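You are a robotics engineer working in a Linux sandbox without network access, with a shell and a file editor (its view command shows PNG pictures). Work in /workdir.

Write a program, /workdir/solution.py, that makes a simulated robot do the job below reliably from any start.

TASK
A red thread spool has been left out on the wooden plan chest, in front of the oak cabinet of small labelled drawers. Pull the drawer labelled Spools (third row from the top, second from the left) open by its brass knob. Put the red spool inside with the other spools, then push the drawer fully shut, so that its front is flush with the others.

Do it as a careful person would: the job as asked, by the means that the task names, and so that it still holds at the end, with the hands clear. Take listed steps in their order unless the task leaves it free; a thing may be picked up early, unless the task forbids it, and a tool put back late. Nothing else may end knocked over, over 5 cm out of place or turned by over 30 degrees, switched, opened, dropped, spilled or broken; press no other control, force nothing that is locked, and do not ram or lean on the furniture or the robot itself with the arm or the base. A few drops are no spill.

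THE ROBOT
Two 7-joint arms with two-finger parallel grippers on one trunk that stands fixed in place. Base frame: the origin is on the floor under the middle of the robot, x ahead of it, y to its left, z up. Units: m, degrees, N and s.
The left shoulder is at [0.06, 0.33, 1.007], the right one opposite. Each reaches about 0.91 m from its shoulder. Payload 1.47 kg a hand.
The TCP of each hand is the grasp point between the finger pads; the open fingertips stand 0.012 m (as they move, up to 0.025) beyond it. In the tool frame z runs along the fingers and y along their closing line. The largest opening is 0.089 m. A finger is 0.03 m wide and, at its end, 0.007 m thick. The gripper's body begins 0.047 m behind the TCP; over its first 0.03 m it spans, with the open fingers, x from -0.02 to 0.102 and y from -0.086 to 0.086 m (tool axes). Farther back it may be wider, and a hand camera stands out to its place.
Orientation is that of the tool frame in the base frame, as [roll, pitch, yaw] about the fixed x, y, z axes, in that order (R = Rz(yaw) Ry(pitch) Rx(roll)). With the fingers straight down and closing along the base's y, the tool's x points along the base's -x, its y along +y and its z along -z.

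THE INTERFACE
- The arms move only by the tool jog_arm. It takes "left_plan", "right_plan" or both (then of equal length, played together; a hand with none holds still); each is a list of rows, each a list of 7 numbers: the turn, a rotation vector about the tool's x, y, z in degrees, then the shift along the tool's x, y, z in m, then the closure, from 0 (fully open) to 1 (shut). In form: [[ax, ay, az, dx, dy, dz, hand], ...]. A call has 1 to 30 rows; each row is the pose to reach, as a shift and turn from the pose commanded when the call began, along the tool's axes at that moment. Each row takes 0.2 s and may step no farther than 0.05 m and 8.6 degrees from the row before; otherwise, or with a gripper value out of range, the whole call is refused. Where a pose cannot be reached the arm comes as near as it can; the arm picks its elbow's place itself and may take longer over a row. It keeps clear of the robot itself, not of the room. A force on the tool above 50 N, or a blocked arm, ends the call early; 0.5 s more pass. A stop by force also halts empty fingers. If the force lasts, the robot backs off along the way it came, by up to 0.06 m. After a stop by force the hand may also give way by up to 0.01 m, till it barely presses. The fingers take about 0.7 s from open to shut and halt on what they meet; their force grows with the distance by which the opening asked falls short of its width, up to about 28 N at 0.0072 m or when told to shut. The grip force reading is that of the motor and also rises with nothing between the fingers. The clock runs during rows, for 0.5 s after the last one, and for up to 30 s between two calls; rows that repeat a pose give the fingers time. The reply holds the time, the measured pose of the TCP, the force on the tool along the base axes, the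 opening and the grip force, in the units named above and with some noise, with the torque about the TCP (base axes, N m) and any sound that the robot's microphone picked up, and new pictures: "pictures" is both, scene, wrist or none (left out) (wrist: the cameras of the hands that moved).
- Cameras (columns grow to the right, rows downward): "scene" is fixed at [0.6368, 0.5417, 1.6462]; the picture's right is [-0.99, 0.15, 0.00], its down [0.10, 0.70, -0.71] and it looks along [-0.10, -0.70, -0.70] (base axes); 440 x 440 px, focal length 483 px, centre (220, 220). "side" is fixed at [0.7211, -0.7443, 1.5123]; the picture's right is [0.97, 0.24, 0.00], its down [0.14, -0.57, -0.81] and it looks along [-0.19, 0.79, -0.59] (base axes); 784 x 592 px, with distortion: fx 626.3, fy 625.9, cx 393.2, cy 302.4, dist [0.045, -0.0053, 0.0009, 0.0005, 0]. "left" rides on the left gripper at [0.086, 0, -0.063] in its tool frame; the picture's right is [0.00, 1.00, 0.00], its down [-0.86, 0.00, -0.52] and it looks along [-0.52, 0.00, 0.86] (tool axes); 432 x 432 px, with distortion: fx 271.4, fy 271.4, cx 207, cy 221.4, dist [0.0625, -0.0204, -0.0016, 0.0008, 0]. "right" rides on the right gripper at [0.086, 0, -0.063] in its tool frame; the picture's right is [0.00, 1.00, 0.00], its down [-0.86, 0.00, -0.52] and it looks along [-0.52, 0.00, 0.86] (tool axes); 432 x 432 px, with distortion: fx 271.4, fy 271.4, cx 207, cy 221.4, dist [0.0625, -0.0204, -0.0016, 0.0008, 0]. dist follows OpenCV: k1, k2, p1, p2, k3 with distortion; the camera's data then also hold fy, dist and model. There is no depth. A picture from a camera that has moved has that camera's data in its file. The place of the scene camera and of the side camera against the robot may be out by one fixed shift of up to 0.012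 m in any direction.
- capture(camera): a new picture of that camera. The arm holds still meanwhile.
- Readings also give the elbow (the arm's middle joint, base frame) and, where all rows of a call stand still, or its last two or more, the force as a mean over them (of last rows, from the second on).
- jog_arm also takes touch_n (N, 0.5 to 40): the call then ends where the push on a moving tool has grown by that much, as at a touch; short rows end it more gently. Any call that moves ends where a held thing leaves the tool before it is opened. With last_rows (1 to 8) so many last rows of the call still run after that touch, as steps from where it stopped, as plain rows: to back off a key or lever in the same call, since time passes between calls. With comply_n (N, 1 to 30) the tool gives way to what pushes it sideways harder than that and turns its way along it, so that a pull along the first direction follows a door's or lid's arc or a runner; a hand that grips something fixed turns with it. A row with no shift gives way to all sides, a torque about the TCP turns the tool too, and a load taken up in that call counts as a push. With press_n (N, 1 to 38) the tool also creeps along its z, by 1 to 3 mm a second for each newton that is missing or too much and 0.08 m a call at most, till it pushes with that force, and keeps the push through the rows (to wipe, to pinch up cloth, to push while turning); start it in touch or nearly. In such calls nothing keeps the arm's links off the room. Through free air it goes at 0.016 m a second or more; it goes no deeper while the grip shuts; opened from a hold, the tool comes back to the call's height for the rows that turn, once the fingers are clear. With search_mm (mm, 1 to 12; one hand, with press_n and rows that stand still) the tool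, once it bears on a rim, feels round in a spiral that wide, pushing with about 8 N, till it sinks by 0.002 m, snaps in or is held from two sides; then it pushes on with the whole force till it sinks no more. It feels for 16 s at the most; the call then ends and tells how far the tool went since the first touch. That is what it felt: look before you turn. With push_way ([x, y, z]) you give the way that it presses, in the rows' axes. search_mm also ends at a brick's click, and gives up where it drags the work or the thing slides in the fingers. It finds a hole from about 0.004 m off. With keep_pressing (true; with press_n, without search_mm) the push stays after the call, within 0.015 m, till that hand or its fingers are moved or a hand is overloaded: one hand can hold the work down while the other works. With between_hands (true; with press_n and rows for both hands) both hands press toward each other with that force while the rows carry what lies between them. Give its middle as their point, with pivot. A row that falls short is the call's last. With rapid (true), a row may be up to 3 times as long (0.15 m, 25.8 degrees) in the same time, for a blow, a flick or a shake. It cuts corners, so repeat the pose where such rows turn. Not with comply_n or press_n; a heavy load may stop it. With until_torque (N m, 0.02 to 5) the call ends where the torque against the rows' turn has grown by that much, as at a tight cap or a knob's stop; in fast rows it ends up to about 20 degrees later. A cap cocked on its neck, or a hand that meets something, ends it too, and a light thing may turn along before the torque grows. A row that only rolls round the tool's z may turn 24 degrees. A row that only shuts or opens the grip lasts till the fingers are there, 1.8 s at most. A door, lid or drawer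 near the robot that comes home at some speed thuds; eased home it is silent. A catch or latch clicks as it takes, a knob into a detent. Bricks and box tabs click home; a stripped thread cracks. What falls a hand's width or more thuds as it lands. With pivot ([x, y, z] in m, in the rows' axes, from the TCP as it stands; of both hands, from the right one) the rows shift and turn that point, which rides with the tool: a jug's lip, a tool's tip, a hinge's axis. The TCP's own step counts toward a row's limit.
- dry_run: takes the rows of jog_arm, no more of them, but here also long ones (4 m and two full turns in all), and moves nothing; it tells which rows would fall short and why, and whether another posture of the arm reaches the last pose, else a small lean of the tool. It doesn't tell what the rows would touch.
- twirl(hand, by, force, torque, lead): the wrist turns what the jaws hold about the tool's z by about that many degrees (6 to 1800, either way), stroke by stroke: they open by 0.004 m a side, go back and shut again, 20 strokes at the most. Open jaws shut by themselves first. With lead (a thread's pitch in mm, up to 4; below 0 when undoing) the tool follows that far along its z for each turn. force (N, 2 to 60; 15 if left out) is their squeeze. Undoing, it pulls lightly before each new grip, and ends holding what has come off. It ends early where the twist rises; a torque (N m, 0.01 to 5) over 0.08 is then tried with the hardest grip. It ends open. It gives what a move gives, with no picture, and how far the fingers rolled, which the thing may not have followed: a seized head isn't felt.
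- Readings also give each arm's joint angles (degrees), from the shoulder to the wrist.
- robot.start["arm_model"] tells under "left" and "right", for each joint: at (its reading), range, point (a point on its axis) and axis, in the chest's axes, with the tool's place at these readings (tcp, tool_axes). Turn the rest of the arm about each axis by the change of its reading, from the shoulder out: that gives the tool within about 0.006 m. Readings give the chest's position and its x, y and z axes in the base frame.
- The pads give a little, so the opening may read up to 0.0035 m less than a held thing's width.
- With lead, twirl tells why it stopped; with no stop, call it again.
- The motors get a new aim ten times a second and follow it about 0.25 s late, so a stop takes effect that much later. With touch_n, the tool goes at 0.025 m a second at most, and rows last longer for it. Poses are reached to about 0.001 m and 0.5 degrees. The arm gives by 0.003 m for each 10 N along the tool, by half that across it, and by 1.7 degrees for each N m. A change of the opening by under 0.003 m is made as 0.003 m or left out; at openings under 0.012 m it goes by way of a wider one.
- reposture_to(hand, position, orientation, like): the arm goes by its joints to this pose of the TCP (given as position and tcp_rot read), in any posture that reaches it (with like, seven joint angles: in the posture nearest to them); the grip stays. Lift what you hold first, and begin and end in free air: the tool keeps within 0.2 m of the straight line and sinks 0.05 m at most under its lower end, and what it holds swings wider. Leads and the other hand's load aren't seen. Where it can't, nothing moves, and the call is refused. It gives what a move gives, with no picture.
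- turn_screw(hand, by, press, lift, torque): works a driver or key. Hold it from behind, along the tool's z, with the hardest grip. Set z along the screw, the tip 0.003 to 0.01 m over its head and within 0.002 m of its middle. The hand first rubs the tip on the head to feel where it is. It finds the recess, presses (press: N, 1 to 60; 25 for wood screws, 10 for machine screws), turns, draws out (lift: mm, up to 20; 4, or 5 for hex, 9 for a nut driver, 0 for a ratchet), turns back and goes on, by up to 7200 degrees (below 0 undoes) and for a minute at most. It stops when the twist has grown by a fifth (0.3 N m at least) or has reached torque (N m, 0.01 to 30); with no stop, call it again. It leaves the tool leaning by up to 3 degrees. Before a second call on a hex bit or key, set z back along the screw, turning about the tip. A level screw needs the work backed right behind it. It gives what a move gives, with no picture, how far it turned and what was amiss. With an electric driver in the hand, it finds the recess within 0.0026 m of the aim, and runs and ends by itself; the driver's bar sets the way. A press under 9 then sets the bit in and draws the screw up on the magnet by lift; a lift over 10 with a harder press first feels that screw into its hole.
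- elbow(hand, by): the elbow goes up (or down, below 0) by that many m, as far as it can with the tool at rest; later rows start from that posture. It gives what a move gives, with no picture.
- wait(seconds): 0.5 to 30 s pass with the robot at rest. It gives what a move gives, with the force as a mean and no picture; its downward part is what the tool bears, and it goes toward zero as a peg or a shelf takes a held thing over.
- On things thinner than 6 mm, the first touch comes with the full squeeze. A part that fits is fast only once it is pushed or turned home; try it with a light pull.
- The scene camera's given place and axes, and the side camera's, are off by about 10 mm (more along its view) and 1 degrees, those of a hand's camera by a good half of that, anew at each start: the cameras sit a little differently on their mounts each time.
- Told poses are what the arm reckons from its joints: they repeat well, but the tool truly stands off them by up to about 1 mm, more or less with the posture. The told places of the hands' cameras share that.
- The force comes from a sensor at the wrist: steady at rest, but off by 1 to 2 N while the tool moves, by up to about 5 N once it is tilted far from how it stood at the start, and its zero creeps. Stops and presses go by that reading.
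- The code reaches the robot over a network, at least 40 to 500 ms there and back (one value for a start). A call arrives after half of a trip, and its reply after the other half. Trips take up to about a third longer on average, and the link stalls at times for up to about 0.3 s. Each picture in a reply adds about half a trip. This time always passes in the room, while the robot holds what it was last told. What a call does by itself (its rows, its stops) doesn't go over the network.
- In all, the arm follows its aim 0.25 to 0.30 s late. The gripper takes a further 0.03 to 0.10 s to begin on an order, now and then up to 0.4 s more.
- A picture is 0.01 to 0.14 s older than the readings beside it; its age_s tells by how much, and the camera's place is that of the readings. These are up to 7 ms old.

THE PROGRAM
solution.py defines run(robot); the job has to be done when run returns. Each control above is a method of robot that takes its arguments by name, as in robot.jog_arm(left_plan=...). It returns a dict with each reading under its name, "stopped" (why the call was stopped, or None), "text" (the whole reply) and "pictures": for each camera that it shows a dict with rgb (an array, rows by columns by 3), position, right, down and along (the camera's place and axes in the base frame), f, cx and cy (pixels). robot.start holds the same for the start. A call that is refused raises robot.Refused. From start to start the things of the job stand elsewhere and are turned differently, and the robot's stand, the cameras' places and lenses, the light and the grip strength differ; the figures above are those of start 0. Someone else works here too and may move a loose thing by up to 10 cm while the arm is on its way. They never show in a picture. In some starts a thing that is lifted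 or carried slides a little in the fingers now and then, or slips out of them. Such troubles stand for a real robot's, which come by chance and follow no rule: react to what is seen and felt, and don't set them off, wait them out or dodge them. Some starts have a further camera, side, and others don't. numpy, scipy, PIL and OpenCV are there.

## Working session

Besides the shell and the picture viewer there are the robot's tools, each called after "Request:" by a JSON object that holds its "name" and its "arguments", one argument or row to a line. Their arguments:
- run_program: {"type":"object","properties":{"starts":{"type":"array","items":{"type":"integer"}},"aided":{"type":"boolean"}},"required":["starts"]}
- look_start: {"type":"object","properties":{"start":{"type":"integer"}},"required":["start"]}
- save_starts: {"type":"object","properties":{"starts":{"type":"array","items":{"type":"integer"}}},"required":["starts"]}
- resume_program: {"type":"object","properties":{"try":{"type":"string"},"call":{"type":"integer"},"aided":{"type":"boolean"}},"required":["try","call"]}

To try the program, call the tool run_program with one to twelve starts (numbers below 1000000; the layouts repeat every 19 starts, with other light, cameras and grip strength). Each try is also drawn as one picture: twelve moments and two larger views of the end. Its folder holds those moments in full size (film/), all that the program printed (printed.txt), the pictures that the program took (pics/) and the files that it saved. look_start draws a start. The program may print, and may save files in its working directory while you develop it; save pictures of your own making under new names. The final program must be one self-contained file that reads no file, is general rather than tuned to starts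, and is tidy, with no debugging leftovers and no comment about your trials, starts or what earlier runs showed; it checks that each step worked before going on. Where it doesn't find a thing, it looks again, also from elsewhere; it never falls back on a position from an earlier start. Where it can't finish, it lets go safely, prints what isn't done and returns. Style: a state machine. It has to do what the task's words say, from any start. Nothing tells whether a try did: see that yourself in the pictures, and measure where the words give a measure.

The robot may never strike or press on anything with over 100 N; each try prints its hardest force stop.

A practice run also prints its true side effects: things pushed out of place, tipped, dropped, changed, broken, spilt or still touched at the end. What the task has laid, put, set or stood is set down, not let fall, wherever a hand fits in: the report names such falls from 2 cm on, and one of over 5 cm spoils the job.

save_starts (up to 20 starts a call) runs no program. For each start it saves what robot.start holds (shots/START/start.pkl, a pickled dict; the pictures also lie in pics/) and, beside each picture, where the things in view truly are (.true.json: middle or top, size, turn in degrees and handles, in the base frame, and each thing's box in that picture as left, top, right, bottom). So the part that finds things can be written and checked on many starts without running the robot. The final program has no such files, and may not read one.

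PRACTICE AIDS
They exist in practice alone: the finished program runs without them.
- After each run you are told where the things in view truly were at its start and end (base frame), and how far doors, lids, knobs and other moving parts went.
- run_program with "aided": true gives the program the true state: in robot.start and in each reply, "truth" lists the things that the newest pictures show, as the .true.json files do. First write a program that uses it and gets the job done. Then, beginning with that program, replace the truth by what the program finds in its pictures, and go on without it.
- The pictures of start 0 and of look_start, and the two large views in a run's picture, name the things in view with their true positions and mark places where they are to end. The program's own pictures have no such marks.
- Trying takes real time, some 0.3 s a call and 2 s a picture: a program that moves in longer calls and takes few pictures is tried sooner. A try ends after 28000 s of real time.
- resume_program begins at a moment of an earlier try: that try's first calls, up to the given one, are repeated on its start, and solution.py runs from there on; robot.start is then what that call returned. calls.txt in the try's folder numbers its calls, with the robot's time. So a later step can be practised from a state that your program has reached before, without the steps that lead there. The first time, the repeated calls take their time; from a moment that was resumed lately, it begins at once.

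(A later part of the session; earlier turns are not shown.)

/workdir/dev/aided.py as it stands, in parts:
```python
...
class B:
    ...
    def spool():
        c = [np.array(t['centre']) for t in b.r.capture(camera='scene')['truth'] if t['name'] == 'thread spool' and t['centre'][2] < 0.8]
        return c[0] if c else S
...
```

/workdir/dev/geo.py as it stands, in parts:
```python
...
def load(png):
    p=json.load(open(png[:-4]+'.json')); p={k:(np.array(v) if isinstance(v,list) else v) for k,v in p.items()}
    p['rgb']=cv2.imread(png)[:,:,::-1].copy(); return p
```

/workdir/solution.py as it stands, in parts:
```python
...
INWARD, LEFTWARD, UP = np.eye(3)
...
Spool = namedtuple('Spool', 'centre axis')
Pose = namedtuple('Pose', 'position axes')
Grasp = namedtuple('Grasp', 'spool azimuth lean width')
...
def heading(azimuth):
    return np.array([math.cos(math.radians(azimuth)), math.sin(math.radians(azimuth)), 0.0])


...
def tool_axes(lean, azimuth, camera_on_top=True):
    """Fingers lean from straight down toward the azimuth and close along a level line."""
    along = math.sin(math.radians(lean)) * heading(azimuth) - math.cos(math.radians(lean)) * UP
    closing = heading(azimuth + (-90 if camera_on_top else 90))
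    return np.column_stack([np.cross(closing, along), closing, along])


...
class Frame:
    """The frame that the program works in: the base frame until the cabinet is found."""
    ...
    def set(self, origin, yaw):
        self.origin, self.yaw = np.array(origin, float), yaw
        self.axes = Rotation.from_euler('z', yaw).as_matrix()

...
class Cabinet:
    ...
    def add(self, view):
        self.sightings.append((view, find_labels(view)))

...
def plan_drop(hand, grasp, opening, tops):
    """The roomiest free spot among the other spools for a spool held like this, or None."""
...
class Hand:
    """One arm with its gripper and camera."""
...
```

View /workdir/runs/007_start1/film.png

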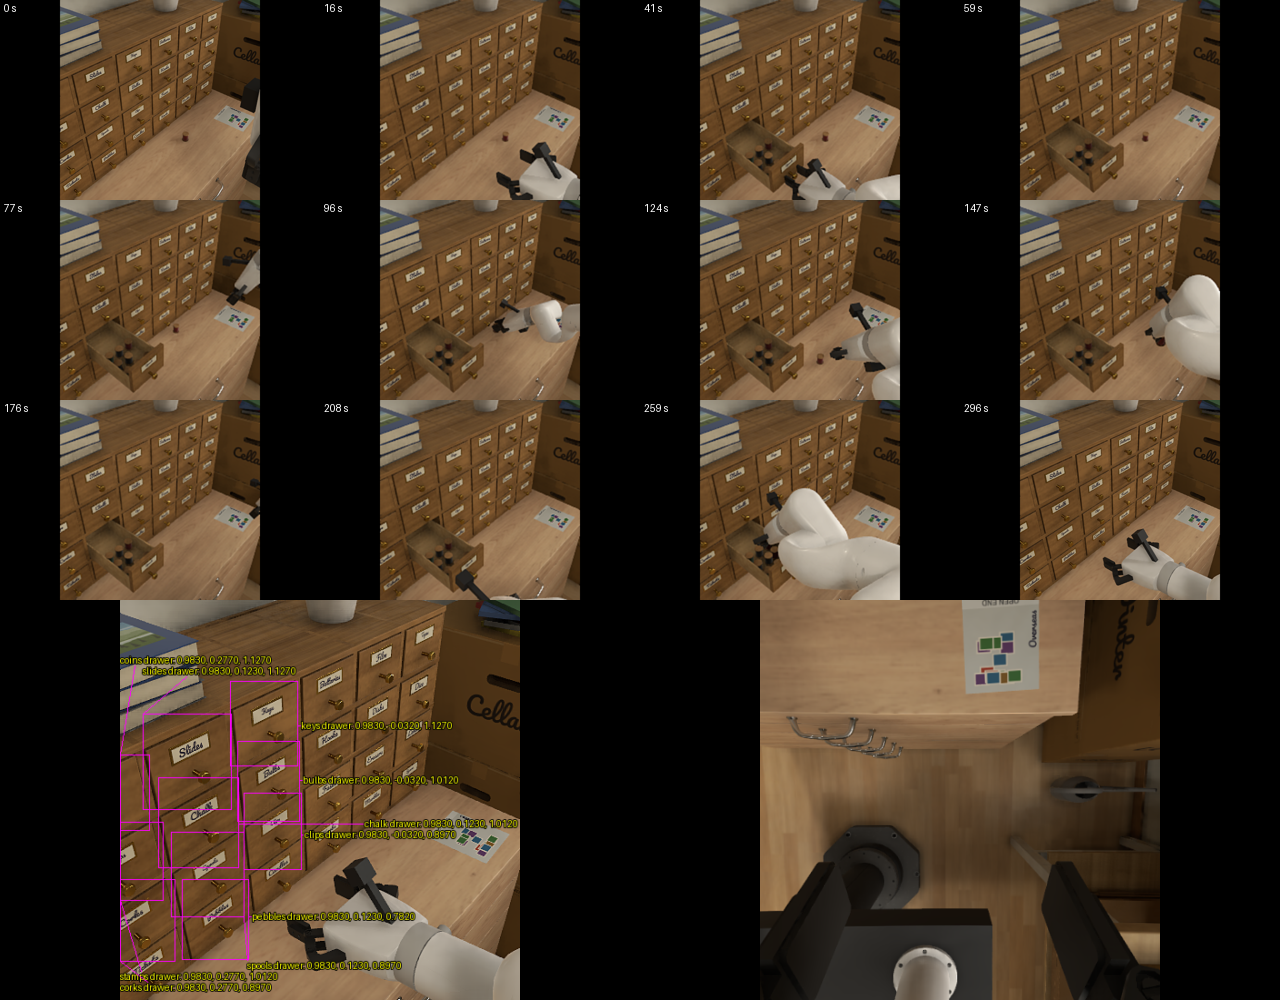

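```bash
cd /workdir; cut -c1-200 runs/007_start2/log.txt | grep -v "^# tops" | sed 's/array//g' | awk '/# pick_up/{f=1} f' | head -95 | grep -v "grip.*g0.0[58]" | sed -E 's/ \[-?1[78][0-9]\.[0-9], / [/' | cut -c1-170; grep -n "left the tool" runs/007_start2/calls.txt | head
```

```text
# pick_up
# Grasp(spool=Spool(centre=([-0.1505, -0.3212, -0.185 ]), axis=([0., 0., 1.])), azimuth=-40.6045117999561, lean=30, width=0.028) 0.07610561594574036
65.7 jog left [-0.2784 -0.2117  0.0989] [-29.9, -40.9] F[0.6, 0.0, 0.0] g0.0884 q[ 17  12  26 102  -9  37   6] ez1.28  
69.3 jog left [-0.2399 -0.2455 -0.0716] [-29.9, -40.9] F[0.5, 0.1, 0.5] g0.0583 q[ 26  34  16 100 -23  19  16] ez1.22  
# seen Spool(centre=([-0.1513, -0.3221, -0.185 ]), axis=([0., 0., 1.])) 0.8652533888816833
71.1 jog left [-0.1748 -0.3014 -0.1193] [-29.9, -40.7] F[0.6, 0.1, 0.0] g0.0583 q[ 30  55  15  71 -22  26  12] ez1.13  
# seen Spool(centre=([-0.0902, -0.3446, -0.185 ]), axis=([0., 0., 1.])) 0.8656505942344666
# choose_grasp
73.5 jog left [-0.1916 -0.2871 -0.079 ] [-30.1, -40.7] F[0.8, 0.3, 0.0] g0.0583 q[ 29  46  16  80 -21  26  13] ez1.17  
74.9 jog left [-0.2575 -0.2295 -0.0335] [-30.1, -40.6] F[0.6, 0.2, 0.1] g0.0583 q[ 23  26  19 105 -19  20  13] ez1.25  
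76.8 jog left [-0.296  -0.1976  0.1   ] [-29.8, -41.0] F[0.5, 0.4, 0.1] g0.0583 q[ 15   8  27 108  -5  36   3] ez1.29  
80.4 jog left [-0.4279  0.2571  0.1751] [-24.8, 0.2] F[0.3, -0.1, -0.2] g0.0583 q[ -6 -46  -3 138   1  63  -9] ez1.25  
# pick_up
# Grasp(spool=Spool(centre=([-0.0902, -0.3446, -0.185 ]), axis=([0., 0., 1.])), azimuth=-10.804395129416527, lean=25, width=0.028) 0.01876646759658193
82.8 jog right [-0.2471 -0.3135  0.1   ] [-24.8, -10.9] F[0.3, 0.1, 0.3] g0.0889 q[-27  -7  44 118 -10  46  34] ez1.30  
86.1 jog right [-0.198  -0.3253 -0.0677] [-24.8, -10.9] F[0.3, 0.1, 0.4] g0.0581 q[-22  20  38 119 -48  29  61] ez1.27  
# seen Spool(centre=([-0.0646, -0.3535, -0.185 ]), axis=([0., 0., 1.])) 0.9354051351547241
# choose_grasp
88.8 jog right [-0.2166 -0.321  -0.0266] [-24.8, -11.4] F[0.3, 0.1, 0.3] g0.0581 q[-26  12  43 122 -37  32  55] ez1.29  
90.2 jog right [-0.2982 -0.3071  0.0233] [-24.7, -11.1] F[0.2, 0.2, 0.5] g0.0581 q[-24 -13  44 135  -6  33  36] ez1.30  
91.6 jog right [-0.3474 -0.2976  0.1   ] [-25.1, -10.4] F[0.2, -0.1, 0.2] g0.0581 q[-17 -28  37 134   5  47  28] ez1.28  
# pick_up
# Grasp(spool=Spool(centre=([-0.0646, -0.3535, -0.185 ]), axis=([0., 0., 1.])), azimuth=-1.8488345884206616, lean=35, width=0.028) 0.01725315611976799
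93.3 jog right [-0.2406 -0.3487  0.0991] [-34.7, -2.4] F[0.2, 0.1, 0.4] g0.0581 q[-23 -13  34 130  -3  27  18] ez1.30  
96.6 jog right [-0.1908 -0.3491 -0.0764] [-34.9, -1.9] F[0.3, 0.1, 0.6] g0.0581 q[-19  18  26 124 -70  12  72] ez1.27  
# seen Spool(centre=([-0.0646, -0.3535, -0.185 ]), axis=([0., 0., 1.])) 0.947782039642334
98.8 jog right [-0.0987 -0.352  -0.1217] [-35.3, -1.9] F[0.4, 0.0, 0.5] g0.0581 q[-16  39  25 103 -74  16  69] ez1.21  
# seen Spool(centre=([-0.0646, -0.3541, -0.185 ]), axis=([0., 0., 1.])) 0.9505689740180969
100.7 jog right [-0.0999 -0.3528 -0.1217] [-35.3, -2.0] F[0.4, 0.2, 0.5] g0.0581 q[-16  38  25 103 -74  16  69] ez1.21  
103.5 jog right [-0.0738 -0.3538 -0.1592] [-34.5, -1.9] F[0.4, -0.2, 0.4] g0.0581 q[-14  47  23  95 -74  17  68] ez1.17  
105.1 grip right [-0.074  -0.3535 -0.1593] [-34.5, -2.3] F[0.4, 0.0, 0.9] g0.0273 q[-13  47  23  95 -74  17  68] ez1.17  
106.5 jog right [-0.0745 -0.3544 -0.1391] [-35.2, -1.9] F[0.4, 0.0, 0.3] g0.0273 q[-14  44  24  96 -73  17  66] ez1.18  
# hand_over
108.5 jog right [-0.1712 -0.354  -0.1389] [-35.2, -1.9] F[0.2, 0.1, 0.5] g0.0 q[-14  30  20 116 -91  11  90] ez1.24 stopped in row 7 (right hand): the held thing left the
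# the right hand was stopped: stopped in row 7 (right hand): the held thing left the tool; the commanded pose is now the measured one
110.0 jog right [-0.1975 -0.3531 -0.1023] [-35.2, -1.9] F[0.2, 0.0, 0.5] g0.0 q[-16  21  22 124 -82  10  83] ez1.26  
111.4 jog right [-0.2889 -0.3506 -0.0573] [-35.2, -1.9] F[0.2, -0.2, 0.6] g0.0 q[-18  -2  25 145 -64   5  71] ez1.30  
113.2 jog right [-0.3384 -0.3487  0.1003] [-35.2, -1.9] F[0.3, -0.2, 0.4] g0.0 q[  8 -31   8 146 -12  31  27] ez1.28  
# search_table
116.5 jog right [-0.2923 -0.3866  0.1004] [-40.0, 7.8] F[0.3, 0.2, 0.8] g0.0889 q[ 14 -25  -7 146  -8  19   6] ez1.30  
# seen Spool(centre=([-0.1113, -0.3573, -0.185 ]), axis=([0., 0., 1.])) 0.947010338306427
# choose_grasp
# pick_up
# Grasp(spool=Spool(centre=([-0.1113, -0.3573, -0.185 ]), axis=([0., 0., 1.])), azimuth=8.405864205254131, lean=25, width=0.028) 0.02748307375348404
118.9 jog right [-0.2686 -0.3806  0.1003] [-25.1, 8.4] F[0.1, 0.0, 0.6] g0.0889 q[ 17 -14  -8 128  -3  41   2] ez1.30  
122.3 jog right [-0.2203 -0.3734 -0.0673] [-25.1, 8.2] F[0.3, 0.1, 0.7] g0.0581 q[ 16  10  -7 132   5  14  -4] ez1.29  
# seen Spool(centre=([-0.1124, -0.3586, -0.185 ]), axis=([0., 0., 1.])) 0.9342942237854004
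124.3 jog right [-0.1376 -0.3627 -0.1178] [-24.9, 7.9] F[0.1, -0.3, 0.5] g0.0581 q[ 15  29  -7 113  10  14  -7] ez1.24  
# seen Spool(centre=([-0.1118, -0.3585, -0.185 ]), axis=([0., 0., 1.])) 0.937831699848175
126.0 jog right [-0.137  -0.3622 -0.1161] [-25.0, 8.4] F[0.1, -0.1, 0.5] g0.0581 q[ 15  29  -6 113  10  14  -8] ez1.24  
128.8 jog right [-0.1187 -0.36   -0.1573] [-25.0, 8.4] F[0.3, 0.1, 0.8] g0.0581 q[ 13  37  -5 108  11  11  -9] ez1.21  
130.4 grip right [-0.1187 -0.3594 -0.1568] [-25.1, 8.1] F[0.4, 0.7, 2.9] g0.0279 q[ 14  37  -5 108  11  11  -8] ez1.21  
131.6 jog right [-0.119  -0.3597 -0.138 ] [-24.6, 7.9] F[0.3, 0.0, 0.2] g0.0279 q[ 14  34  -6 108  11  14  -8] ez1.22  
# hand_over
133.3 jog right [-0.1758 -0.3597 -0.1378] [-24.7, 7.9] F[0.6, -0.6, 1.1] g0.0176 q[ 15  26  -6 122  11   8  -8] ez1.25  
# the spool has slipped out of the fingers
134.9 grip right [-0.1758 -0.3598 -0.1379] [-24.6, 8.4] F[0.4, -0.2, 0.4] g0.0328 q[ 15  26  -5 122  11   8  -8] ez1.25  
136.3 jog right [-0.1946 -0.363  -0.0977] [-24.6, 8.4] F[0.3, 0.0, 0.5] g0.0328 q[ 17  18  -8 126   9  12  -7] ez1.27  
137.8 jog right [-0.276  -0.3754 -0.0472] [-24.6, 8.3] F[0.2, 0.1, 0.1] g0.0328 q[ 20  -2 -11 142  -1  15   1] ez1.30  
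139.6 jog right [-0.3266 -0.3828  0.1004] [-24.8, 8.4] F[0.4, 0.1, 0.5] g0.0328 q[ 20 -25 -10 137  -7  43   6] ez1.29  
# search_table
142.9 jog right [-0.3392 -0.3919  0.0998] [-40.0, 8.0] F[0.5, 0.2, 0.6] g0.0889 q[ 16 -36  -8 153 -12  22   9] ez1.28  
# seen Spool(centre=([-0.1688, -0.3591, -0.185 ]), axis=([0., 0., 1.])) 0.9531903862953186
# choose_grasp
# drop Grasp(spool=Spool(centre=([-0.1076, -0.0325, -0.05  ]), axis=([0., 0., 1.])), azimuth=-80, lean=30, width=0.028) 0.004280075551230372
146.6 jog right [-0.4234 -0.5021  0.1736] [-25.0, 0.1] F[0.4, 0.2, 0.4] g0.0889 q[ 10 -48 -14 138 -11  64   1] ez1.24  
# pick_up
# Grasp(spool=Spool(centre=([-0.1688, -0.3591, -0.185 ]), axis=([0., 0., 1.])), azimuth=-43.44038115101003, lean=30, width=0.028) 0.1092327408493365
150.4 jog left [-0.2912 -0.2441  0.0995] [-30.0, -43.8] F[0.8, 0.3, 0.1] g0.0583 q[ 18  15  29  99 -12  38   8] ez1.28  
153.7 jog left [-0.2549 -0.2773 -0.0717] [-30.0, -43.9] F[0.3, 0.3, -0.1] g0.0583 q[ 27  36  19  97 -26  20  17] ez1.21  
# seen Spool(centre=([-0.1688, -0.36  , -0.185 ]), axis=([0., 0., 1.])) 0.8596648573875427
155.5 jog left [-0.1915 -0.3392 -0.1195] [-29.8, -43.4] F[0.3, -0.1, -0.3] g0.0583 q[ 33  59  17  65 -25  29  14] ez1.12  
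# seen Spool(centre=([-0.1679, -0.36  , -0.185 ]), axis=([0., 0., 1.])) 0.876106858253479
156.9 jog left [-0.1896 -0.3391 -0.119 ] [-29.9, -43.6] F[0.3, 0.3, 0.0] g0.0583 q[ 32  59  18  65 -24  29  12] ez1.11  
159.5 jog left [-0.1739 -0.3546 -0.158 ] [-30.2, -43.5] F[0.2, 0.3, -0.3] g0.0583 q[ 35  70  16  51 -24  31  11] ez1.06  
161.1 grip left [-0.1739 -0.3546 -0.1578] [-30.2, -43.5] F[0.3, 0.1, -0.1] g0.0273 q[ 35  70  16  51 -24  31  11] ez1.06  
162.4 jog left [-0.1732 -0.354  -0.1384] [-30.1, -44.0] F[0.3, 0.2, -0.3] g0.0273 q[ 35  68  17  52 -24  33  10] ez1.07  
# put_in
165.0 jog left [-0.2537 -0.2793 -0.0707] [-30.0, -43.8] F[0.2, 0.0, -0.2] g0.0273 q[ 26  37  20  96 -27  21  18] ez1.21  
168.3 jog left [-0.2899 -0.2454  0.1002] [-29.6, -43.2] F[0.5, 0.2, -0.2] g0.0273 q[ 18  16  29  98 -13  39   9] ez1.28  
170.1 jog left [-0.2391 -0.1704  0.0942] [-30.0, -49.9] F[0.8, 0.5, 0.0] g0.0 q[  6  15  32 100   0  38 -16] ez1.28 stopped in row 7 (left hand): the held thing left the 
# the left hand was stopped: stopped in row 7 (left hand): the held thing left the tool; the commanded pose is now the measured one
# search_table
173.3 jog left [-0.3354 -0.2016  0.0993] [-40.0, -43.8] F[0.6, 0.2, -0.1] g0.0889 q[  9  -2  35 124   2  18  -2] ez1.30  
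# seen Spool(centre=([-0.1966, -0.5763, -0.189 ]), axis=([0.1045, 0.9945, 0.    ])) 0.6694874167442322
# choose_grasp
177.4 jog left [-0.4259  0.2576  0.173 ] [-24.8, 0.0] F[0.1, 0.0, 0.1] g0.0889 q[-10 -46   0 139   5  63 -12] ez1.25  
```

View /workdir/runs/007_start2/film.png

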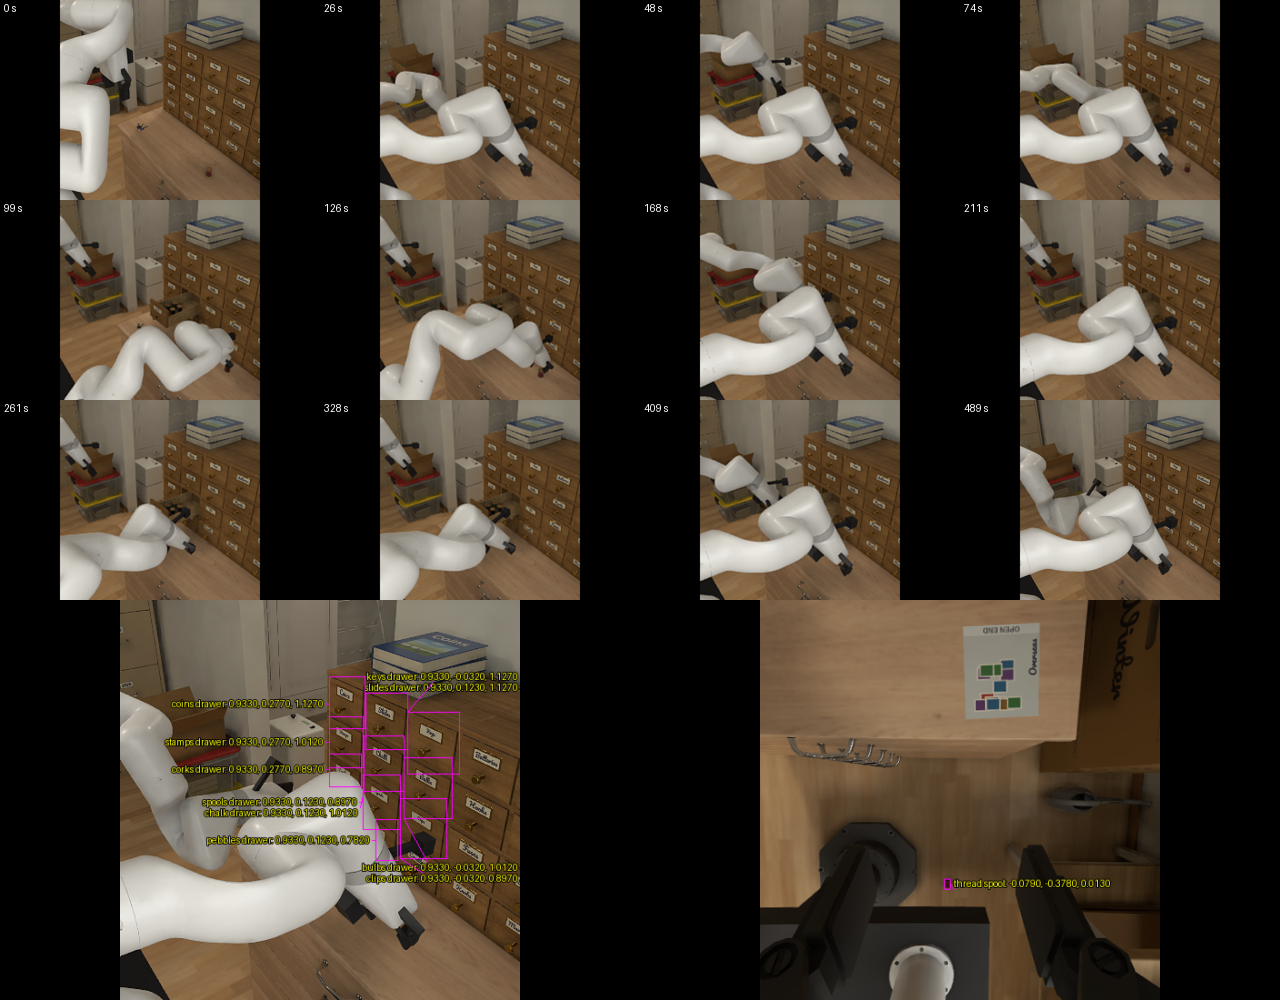

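```bash
cd /workdir; grep -n "capture" runs/007_start2/calls.txt | sed -n '14,30p' | cut -c1-100; sed -n '1,3p' runs/007_start2/calls.txt | cut -c1-200; echo; grep -n "capture" runs/007_start1/calls.txt | sed -n '14,36p' | cut -c1-100
```

```text
61:61 99.1 s capture
72:72 116.6 s capture
76:76 122.4 s capture
78:78 124.3 s capture
90:90 142.9 s capture
95:95 153.7 s capture
97:97 155.6 s capture
103:103 165.1 s capture
105:105 168.4 s capture
109:109 173.4 s capture
114:114 182.8 s capture
120:120 190.6 s capture
123:123 194.3 s capture
126:126 197.5 s capture
129:129 201.5 s capture
133:133 207.6 s capture
138:138 216.4 s capture
1 2.0 s reposture_to
2 3.1 s jog_arm
3 3.1 s capture

55:55 89.6 s capture
72:72 124.5 s capture
76:76 131.3 s capture
78:78 133.5 s capture
84:84 143.9 s capture
86:86 147.6 s capture
97:97 166.7 s capture
102:102 176.3 s capture
108:108 184.8 s capture
111:111 188.9 s capture
114:114 192.6 s capture
117:117 197.1 s capture
121:121 203.8 s capture
124:124 208.2 s capture
128:128 215.8 s capture
130:130 218.1 s capture
136:136 228.8 s capture
138:138 232.7 s capture
142:142 241.6 s capture
150:150 259.5 s capture
156:156 268.2 s capture
166:166 293.7 s capture
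```

```bash
cd /workdir; cat > dev/crop.py <<'E'
import sys, cv2, numpy as np
out,cols=sys.argv[1],int(sys.argv[2]); ims=[]
for f in sys.argv[3:]:
    im=cv2.imread(f)[230:400,122:292]; im=(255*(im/255.)**0.6).astype(np.uint8)
    im=cv2.resize(im,None,fx=2,fy=2,interpolation=cv2.INTER_CUBIC); t=f.split('/')
    cv2.putText(im,t[1][-10:]+' '+t[-1][:-4],(4,16),0,0.5,(0,255,0),1); ims.append(im)
while len(ims)%cols: ims.append(np.zeros_like(ims[0]))
cv2.imwrite(out,np.vstack([np.hstack(ims[i:i+cols]) for i in range(0,len(ims),cols)]))
E
A=runs/007_start1/pics; B=runs/007_start2/pics; python3 dev/crop.py dev/a.png 4 $A/084_left.png $A/086_left.png $A/136_left.png $A/138_left.png $A/142_left.png $B/103_left.png $B/105_left.png
```

```text
[ WARN:0@0.010] global loadsave.cpp:275 findDecoder imread_('runs/007_start1/pics/084_left.png'): can't open/read file: check file path/integrity
Traceback (most recent call last):
  File "/workdir/dev/crop.py", line 4, in <module>
    im=cv2.imread(f)[230:400,122:292]; im=(255*(im/255.)**0.6).astype(np.uint8)
       ~~~~~~~~~~~~~^^^^^^^^^^^^^^^^^
TypeError: 'NoneType' object is not subscriptable
```

View /workdir/dev/a.png

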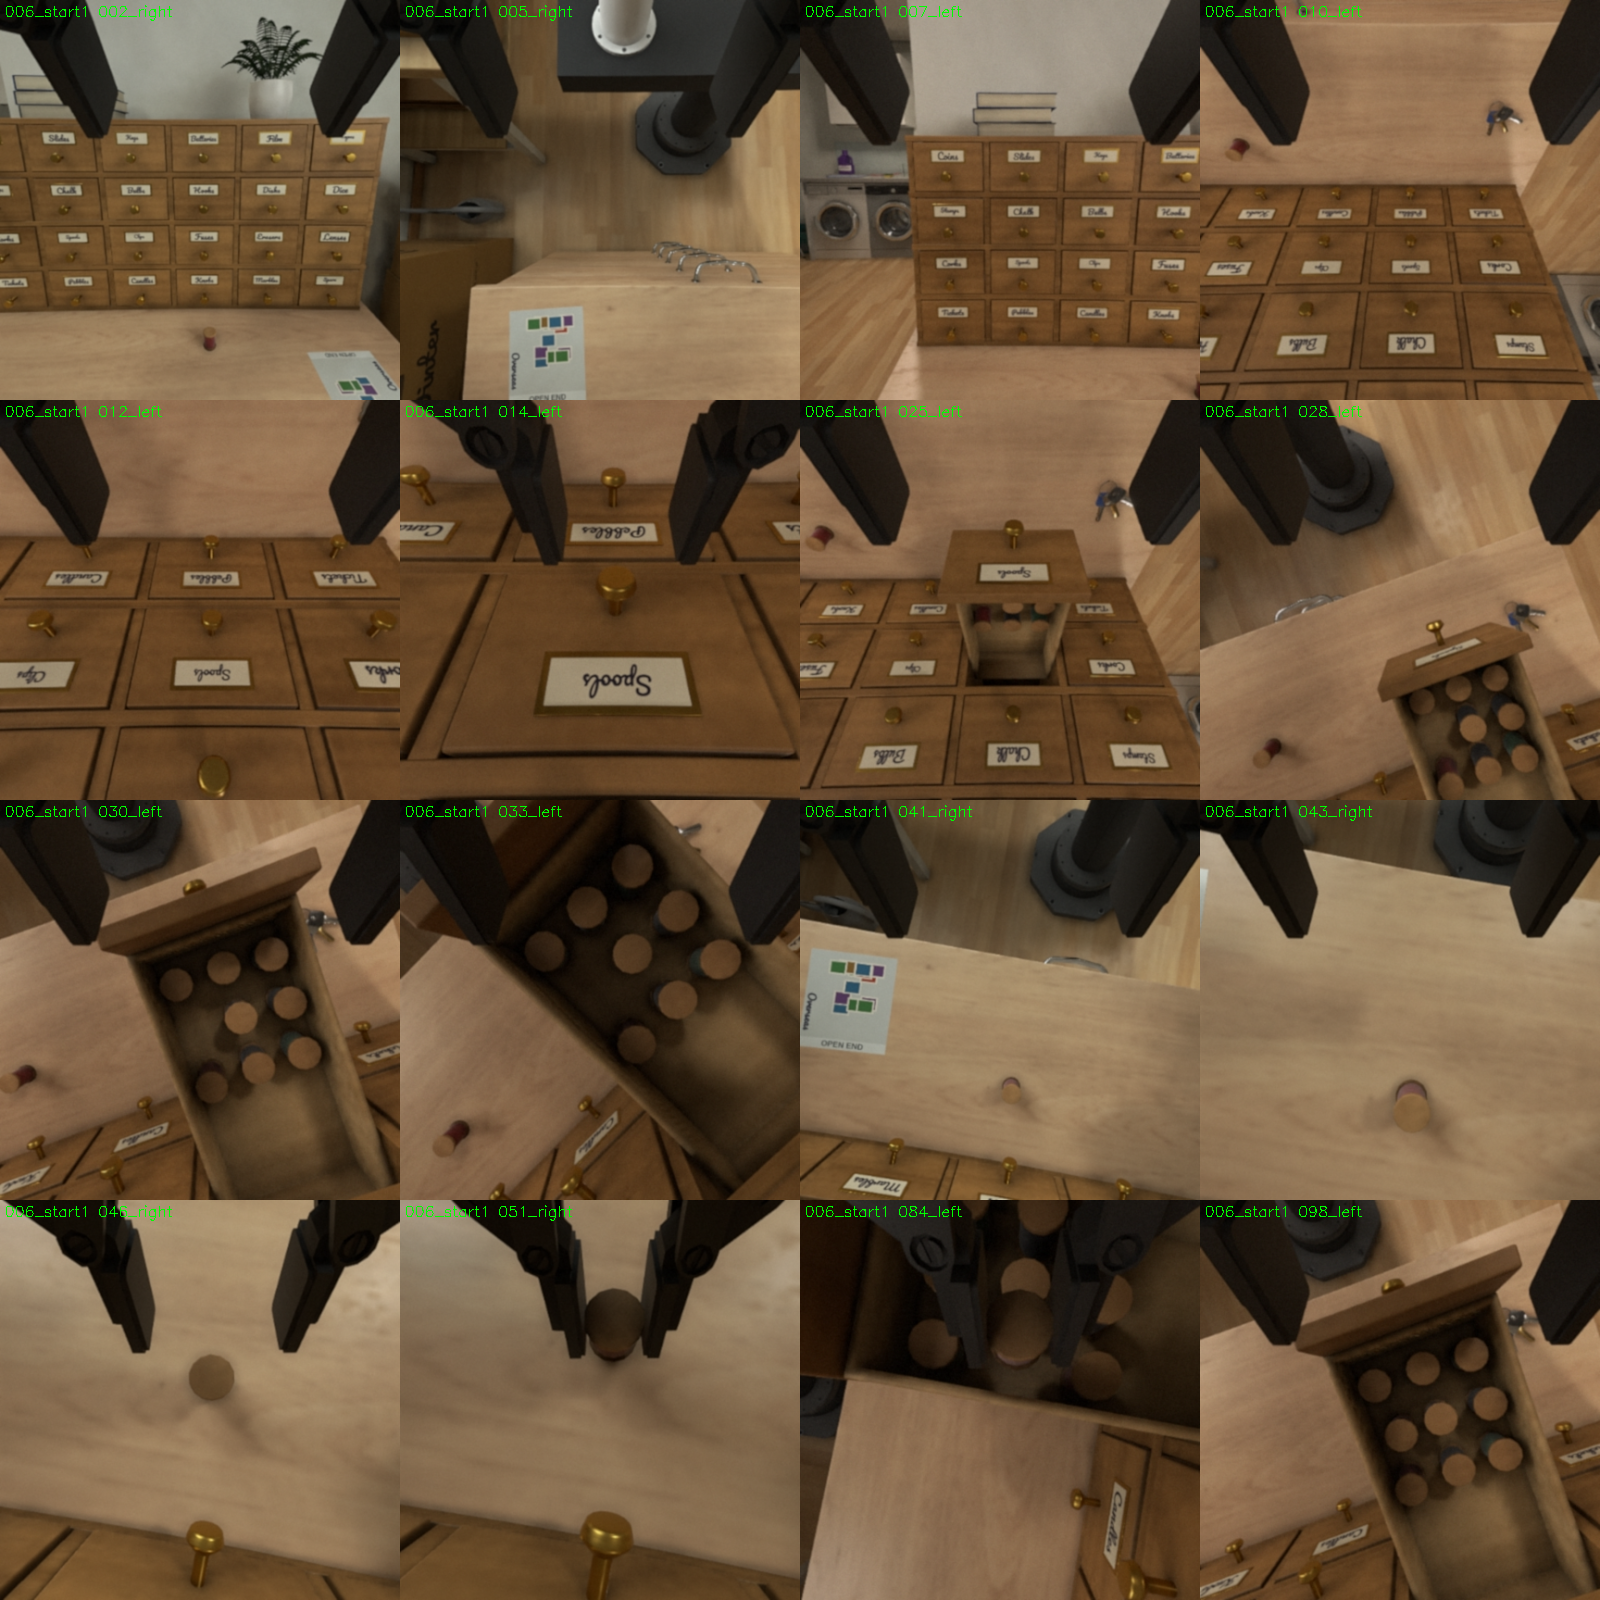

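```bash
cd /workdir; ls runs/007_start1/pics/*.png | xargs -n1 basename | tr '\n' ' '; echo; ls runs/007_start2/pics/*.png | xargs -n1 basename | tr '\n' ' '; echo; grep capture runs/007_start1/calls.txt | cut -d' ' -f1 | tr '\n' ' '
```

```text
000_left.png 000_right.png 000_scene.png 000_side.png 003_right.png 007_left.png 014_left.png 016_left.png 018_left.png 034_left.png 040_left.png 042_left.png 047_right.png 052_right.png 055_right.png 062_right.png 067_right.png 070_right.png 092_left.png 097_left.png 099_left.png 106_left.png 109_left.png 122_left.png 128_right.png 134_right.png 138_right.png 141_right.png 145_right.png 149_left.png 153_left.png 157_left.png 159_left.png 166_left.png 169_left.png 173_left.png 183_left.png 189_left.png 200_left.png 
000_left.png 000_right.png 000_scene.png 000_side.png 003_right.png 007_left.png 013_left.png 015_left.png 017_left.png 033_left.png 039_left.png 041_left.png 046_right.png 053_left.png 055_left.png 066_right.png 074_right.png 077_right.png 090_right.png 095_right.png 097_right.png 112_right.png 118_left.png 120_left.png 127_left.png 130_left.png 134_left.png 140_right.png 147_right.png 150_right.png 154_right.png 157_right.png 161_left.png 167_right.png 174_right.png 177_right.png 180_right.png 184_right.png 188_left.png 194_right.png 200_right.png 204_right.png 207_right.png 210_right.png 214_left.png 220_right.png 226_right.png 230_right.png 233_right.png 236_right.png 240_left.png 246_right.png 252_right.png 256_right.png 259_right.png 262_right.png 266_left.png 272_right.png 278_right.png 281_right.png 285_right.png 288_right.png 292_left.png 297_right.png 304_right.png 307_right.png 310_right.png 313_right.png 318_left.png 323_right.png 329_right.png 332_right.png 336_right.png 339_right.png 343_left.png 348_right.png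 358_left.png 369_left.png 
3 6 11 13 15 26 31 33 37 41 43 49 53 55 72 76 78 84 86 97 102 108 111 114 117 121 124 128 130 136 138 142 150 156 166 
```

```bash
cd /workdir; A=runs/007_start1/pics; B=runs/007_start2/pics; python3 dev/crop.py dev/c.png 4 $A/106_left.png $A/109_left.png $A/166_left.png $A/169_left.png $A/173_left.png $B/127_left.png $B/130_left.png
```

```text
(no output)
```

View /workdir/dev/c.png

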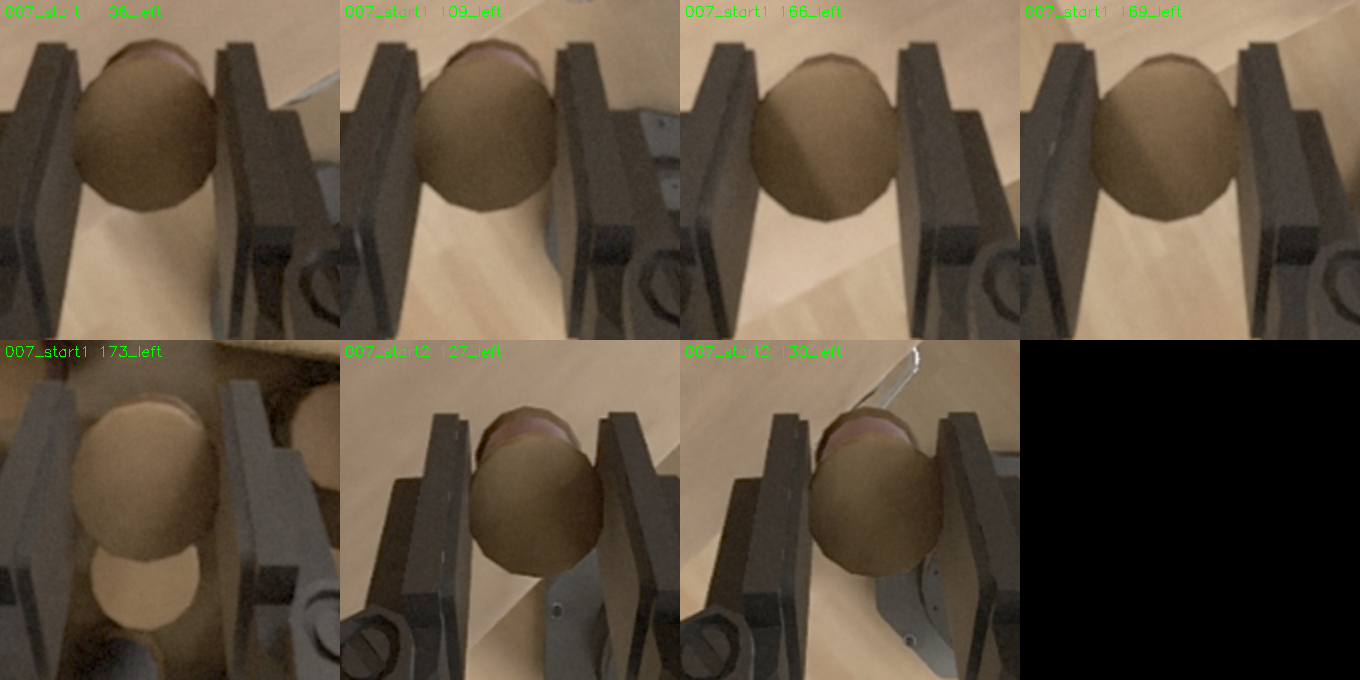

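```bash
cd /workdir; cat > dev/off2.py <<'E'
import sys, time, glob, pickle, json; sys.path.insert(0,'/workdir')
import solution as so
from solution import *
np.set_printoptions(precision=4, suppress=True, linewidth=200, legacy='1.25')
lay=set()
for n in range(20):
    for f in glob.glob(f'shots/{n}/pics/*.true.json'):
        for t in json.load(open(f))['things']:
            if t['name']=='spools drawer': lay.add(tuple(t['handles'][0][:2]))
print(sorted(lay))
class R: start=pickle.load(open('shots/0/start.pkl','rb'))
tops=[np.array([x,y,-0.032]) for x,y in [(-0.1535,0.0415),(-0.1095,0.0435),(-0.1565,-0.0415),(-0.1565,0.0005),(-0.0645,0.0405),(-0.1115,0.0005),(-0.0655,-0.0005),(-0.0630,-0.0435)]]
for K in [(0.854,0.123),(0.804,0.073)]:
    fr=Frame(); fr.set([K[0]+0.021,K[1],0.943],0); h=Hand(R,'left',fr,np.zeros(6))
    for tipz,ahead in ((0.0245,0.004),(0.019,0.004),(0.015,0.004),(0.015,0.008),(0.012,0.006)):
        def gp(g):
            a=tool_axes(g.lean,g.azimuth); return Pose(g.spool.centre+(tipz-0.018)*UP+ahead*heading(g.azimuth)-0.0235*a[:,2],a)
        so.grasp_pose=gp; out=[]
        for lean in (25,30,35,40):
            d=plan_drop(h,Grasp(Spool(np.zeros(3),UP),-30,lean,0.028),0.206,tops); out.append((lean,round(plan_drop.room*1000,1),d and (d.azimuth,*d.spool.centre[:2].round(4))))
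        print(K,tipz,ahead,out)
E
time python3 dev/off2.py
```

```text
[(0.804, 0.073), (0.804, 0.123), (0.804, 0.173), (0.854, 0.123), (0.854, 0.173)]
(0.854, 0.123) 0.0245 0.004 [(25, 3.1, (-75, -0.1105, -0.0335)), (30, 4.8, (-80, -0.1085, -0.0335)), (35, 4.6, (-80, -0.1085, -0.0355)), (40, 4.4, (-85, -0.1085, -0.0335))]
(0.854, 0.123) 0.019 0.004 [(25, 3.4, (-75, -0.1085, -0.0335)), (30, 3.6, (-80, -0.1085, -0.0355)), (35, 3.2, (-80, -0.1085, -0.0375)), (40, 2.7, (-85, -0.1085, -0.0355))]
(0.854, 0.123) 0.015 0.004 [(25, 2.1, (-75, -0.1085, -0.0355)), (30, 3.5, (-80, -0.1085, -0.0355)), (35, 1.6, (-85, -0.1105, -0.0335)), (40, 1.5, None)]
(0.854, 0.123) 0.015 0.008 [(25, 1.5, None), (30, 2.5, (-80, -0.1105, -0.0335)), (35, 1.5, None), (40, 1.5, None)]
(0.854, 0.123) 0.012 0.006 [(25, 2.2, (-75, -0.1085, -0.0335)), (30, 2.5, (-80, -0.1085, -0.0355)), (35, 1.5, None), (40, 1.5, None)]
(0.804, 0.073) 0.0245 0.004 [(25, 4.0, (-80, -0.1085, -0.0335)), (30, 4.8, (-80, -0.1085, -0.0335)), (35, 4.6, (-80, -0.1085, -0.0355)), (40, 4.4, (-85, -0.1085, -0.0335))]
(0.804, 0.073) 0.019 0.004 [(25, 3.8, (-80, -0.1105, -0.0335)), (30, 3.6, (-85, -0.1105, -0.0335)), (35, 4.1, (-85, -0.1085, -0.0335)), (40, 2.7, (-90, -0.1105, -0.0375))]
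(0.804, 0.073) 0.015 0.004 [(25, 3.6, (-80, -0.1085, -0.0335)), (30, 3.5, (-80, -0.1085, -0.0355)), (35, 2.5, (-90, -0.1105, -0.0335)), (40, 1.5, None)]
(0.804, 0.073) 0.015 0.008 [(25, 3.6, (-85, -0.1105, -0.0335)), (30, 3.6, (-85, -0.1105, -0.0335)), (35, 1.5, None), (40, 1.5, None)]
(0.804, 0.073) 0.012 0.006 [(25, 3.5, (-85, -0.1105, -0.0335)), (30, 3.4, (-85, -0.1105, -0.0355)), (35, 2.1, (-90, -0.1105, -0.0335)), (40, 1.5, None)]
real	0m57.198s
user	0m54.941s
sys	0m0.301s
```

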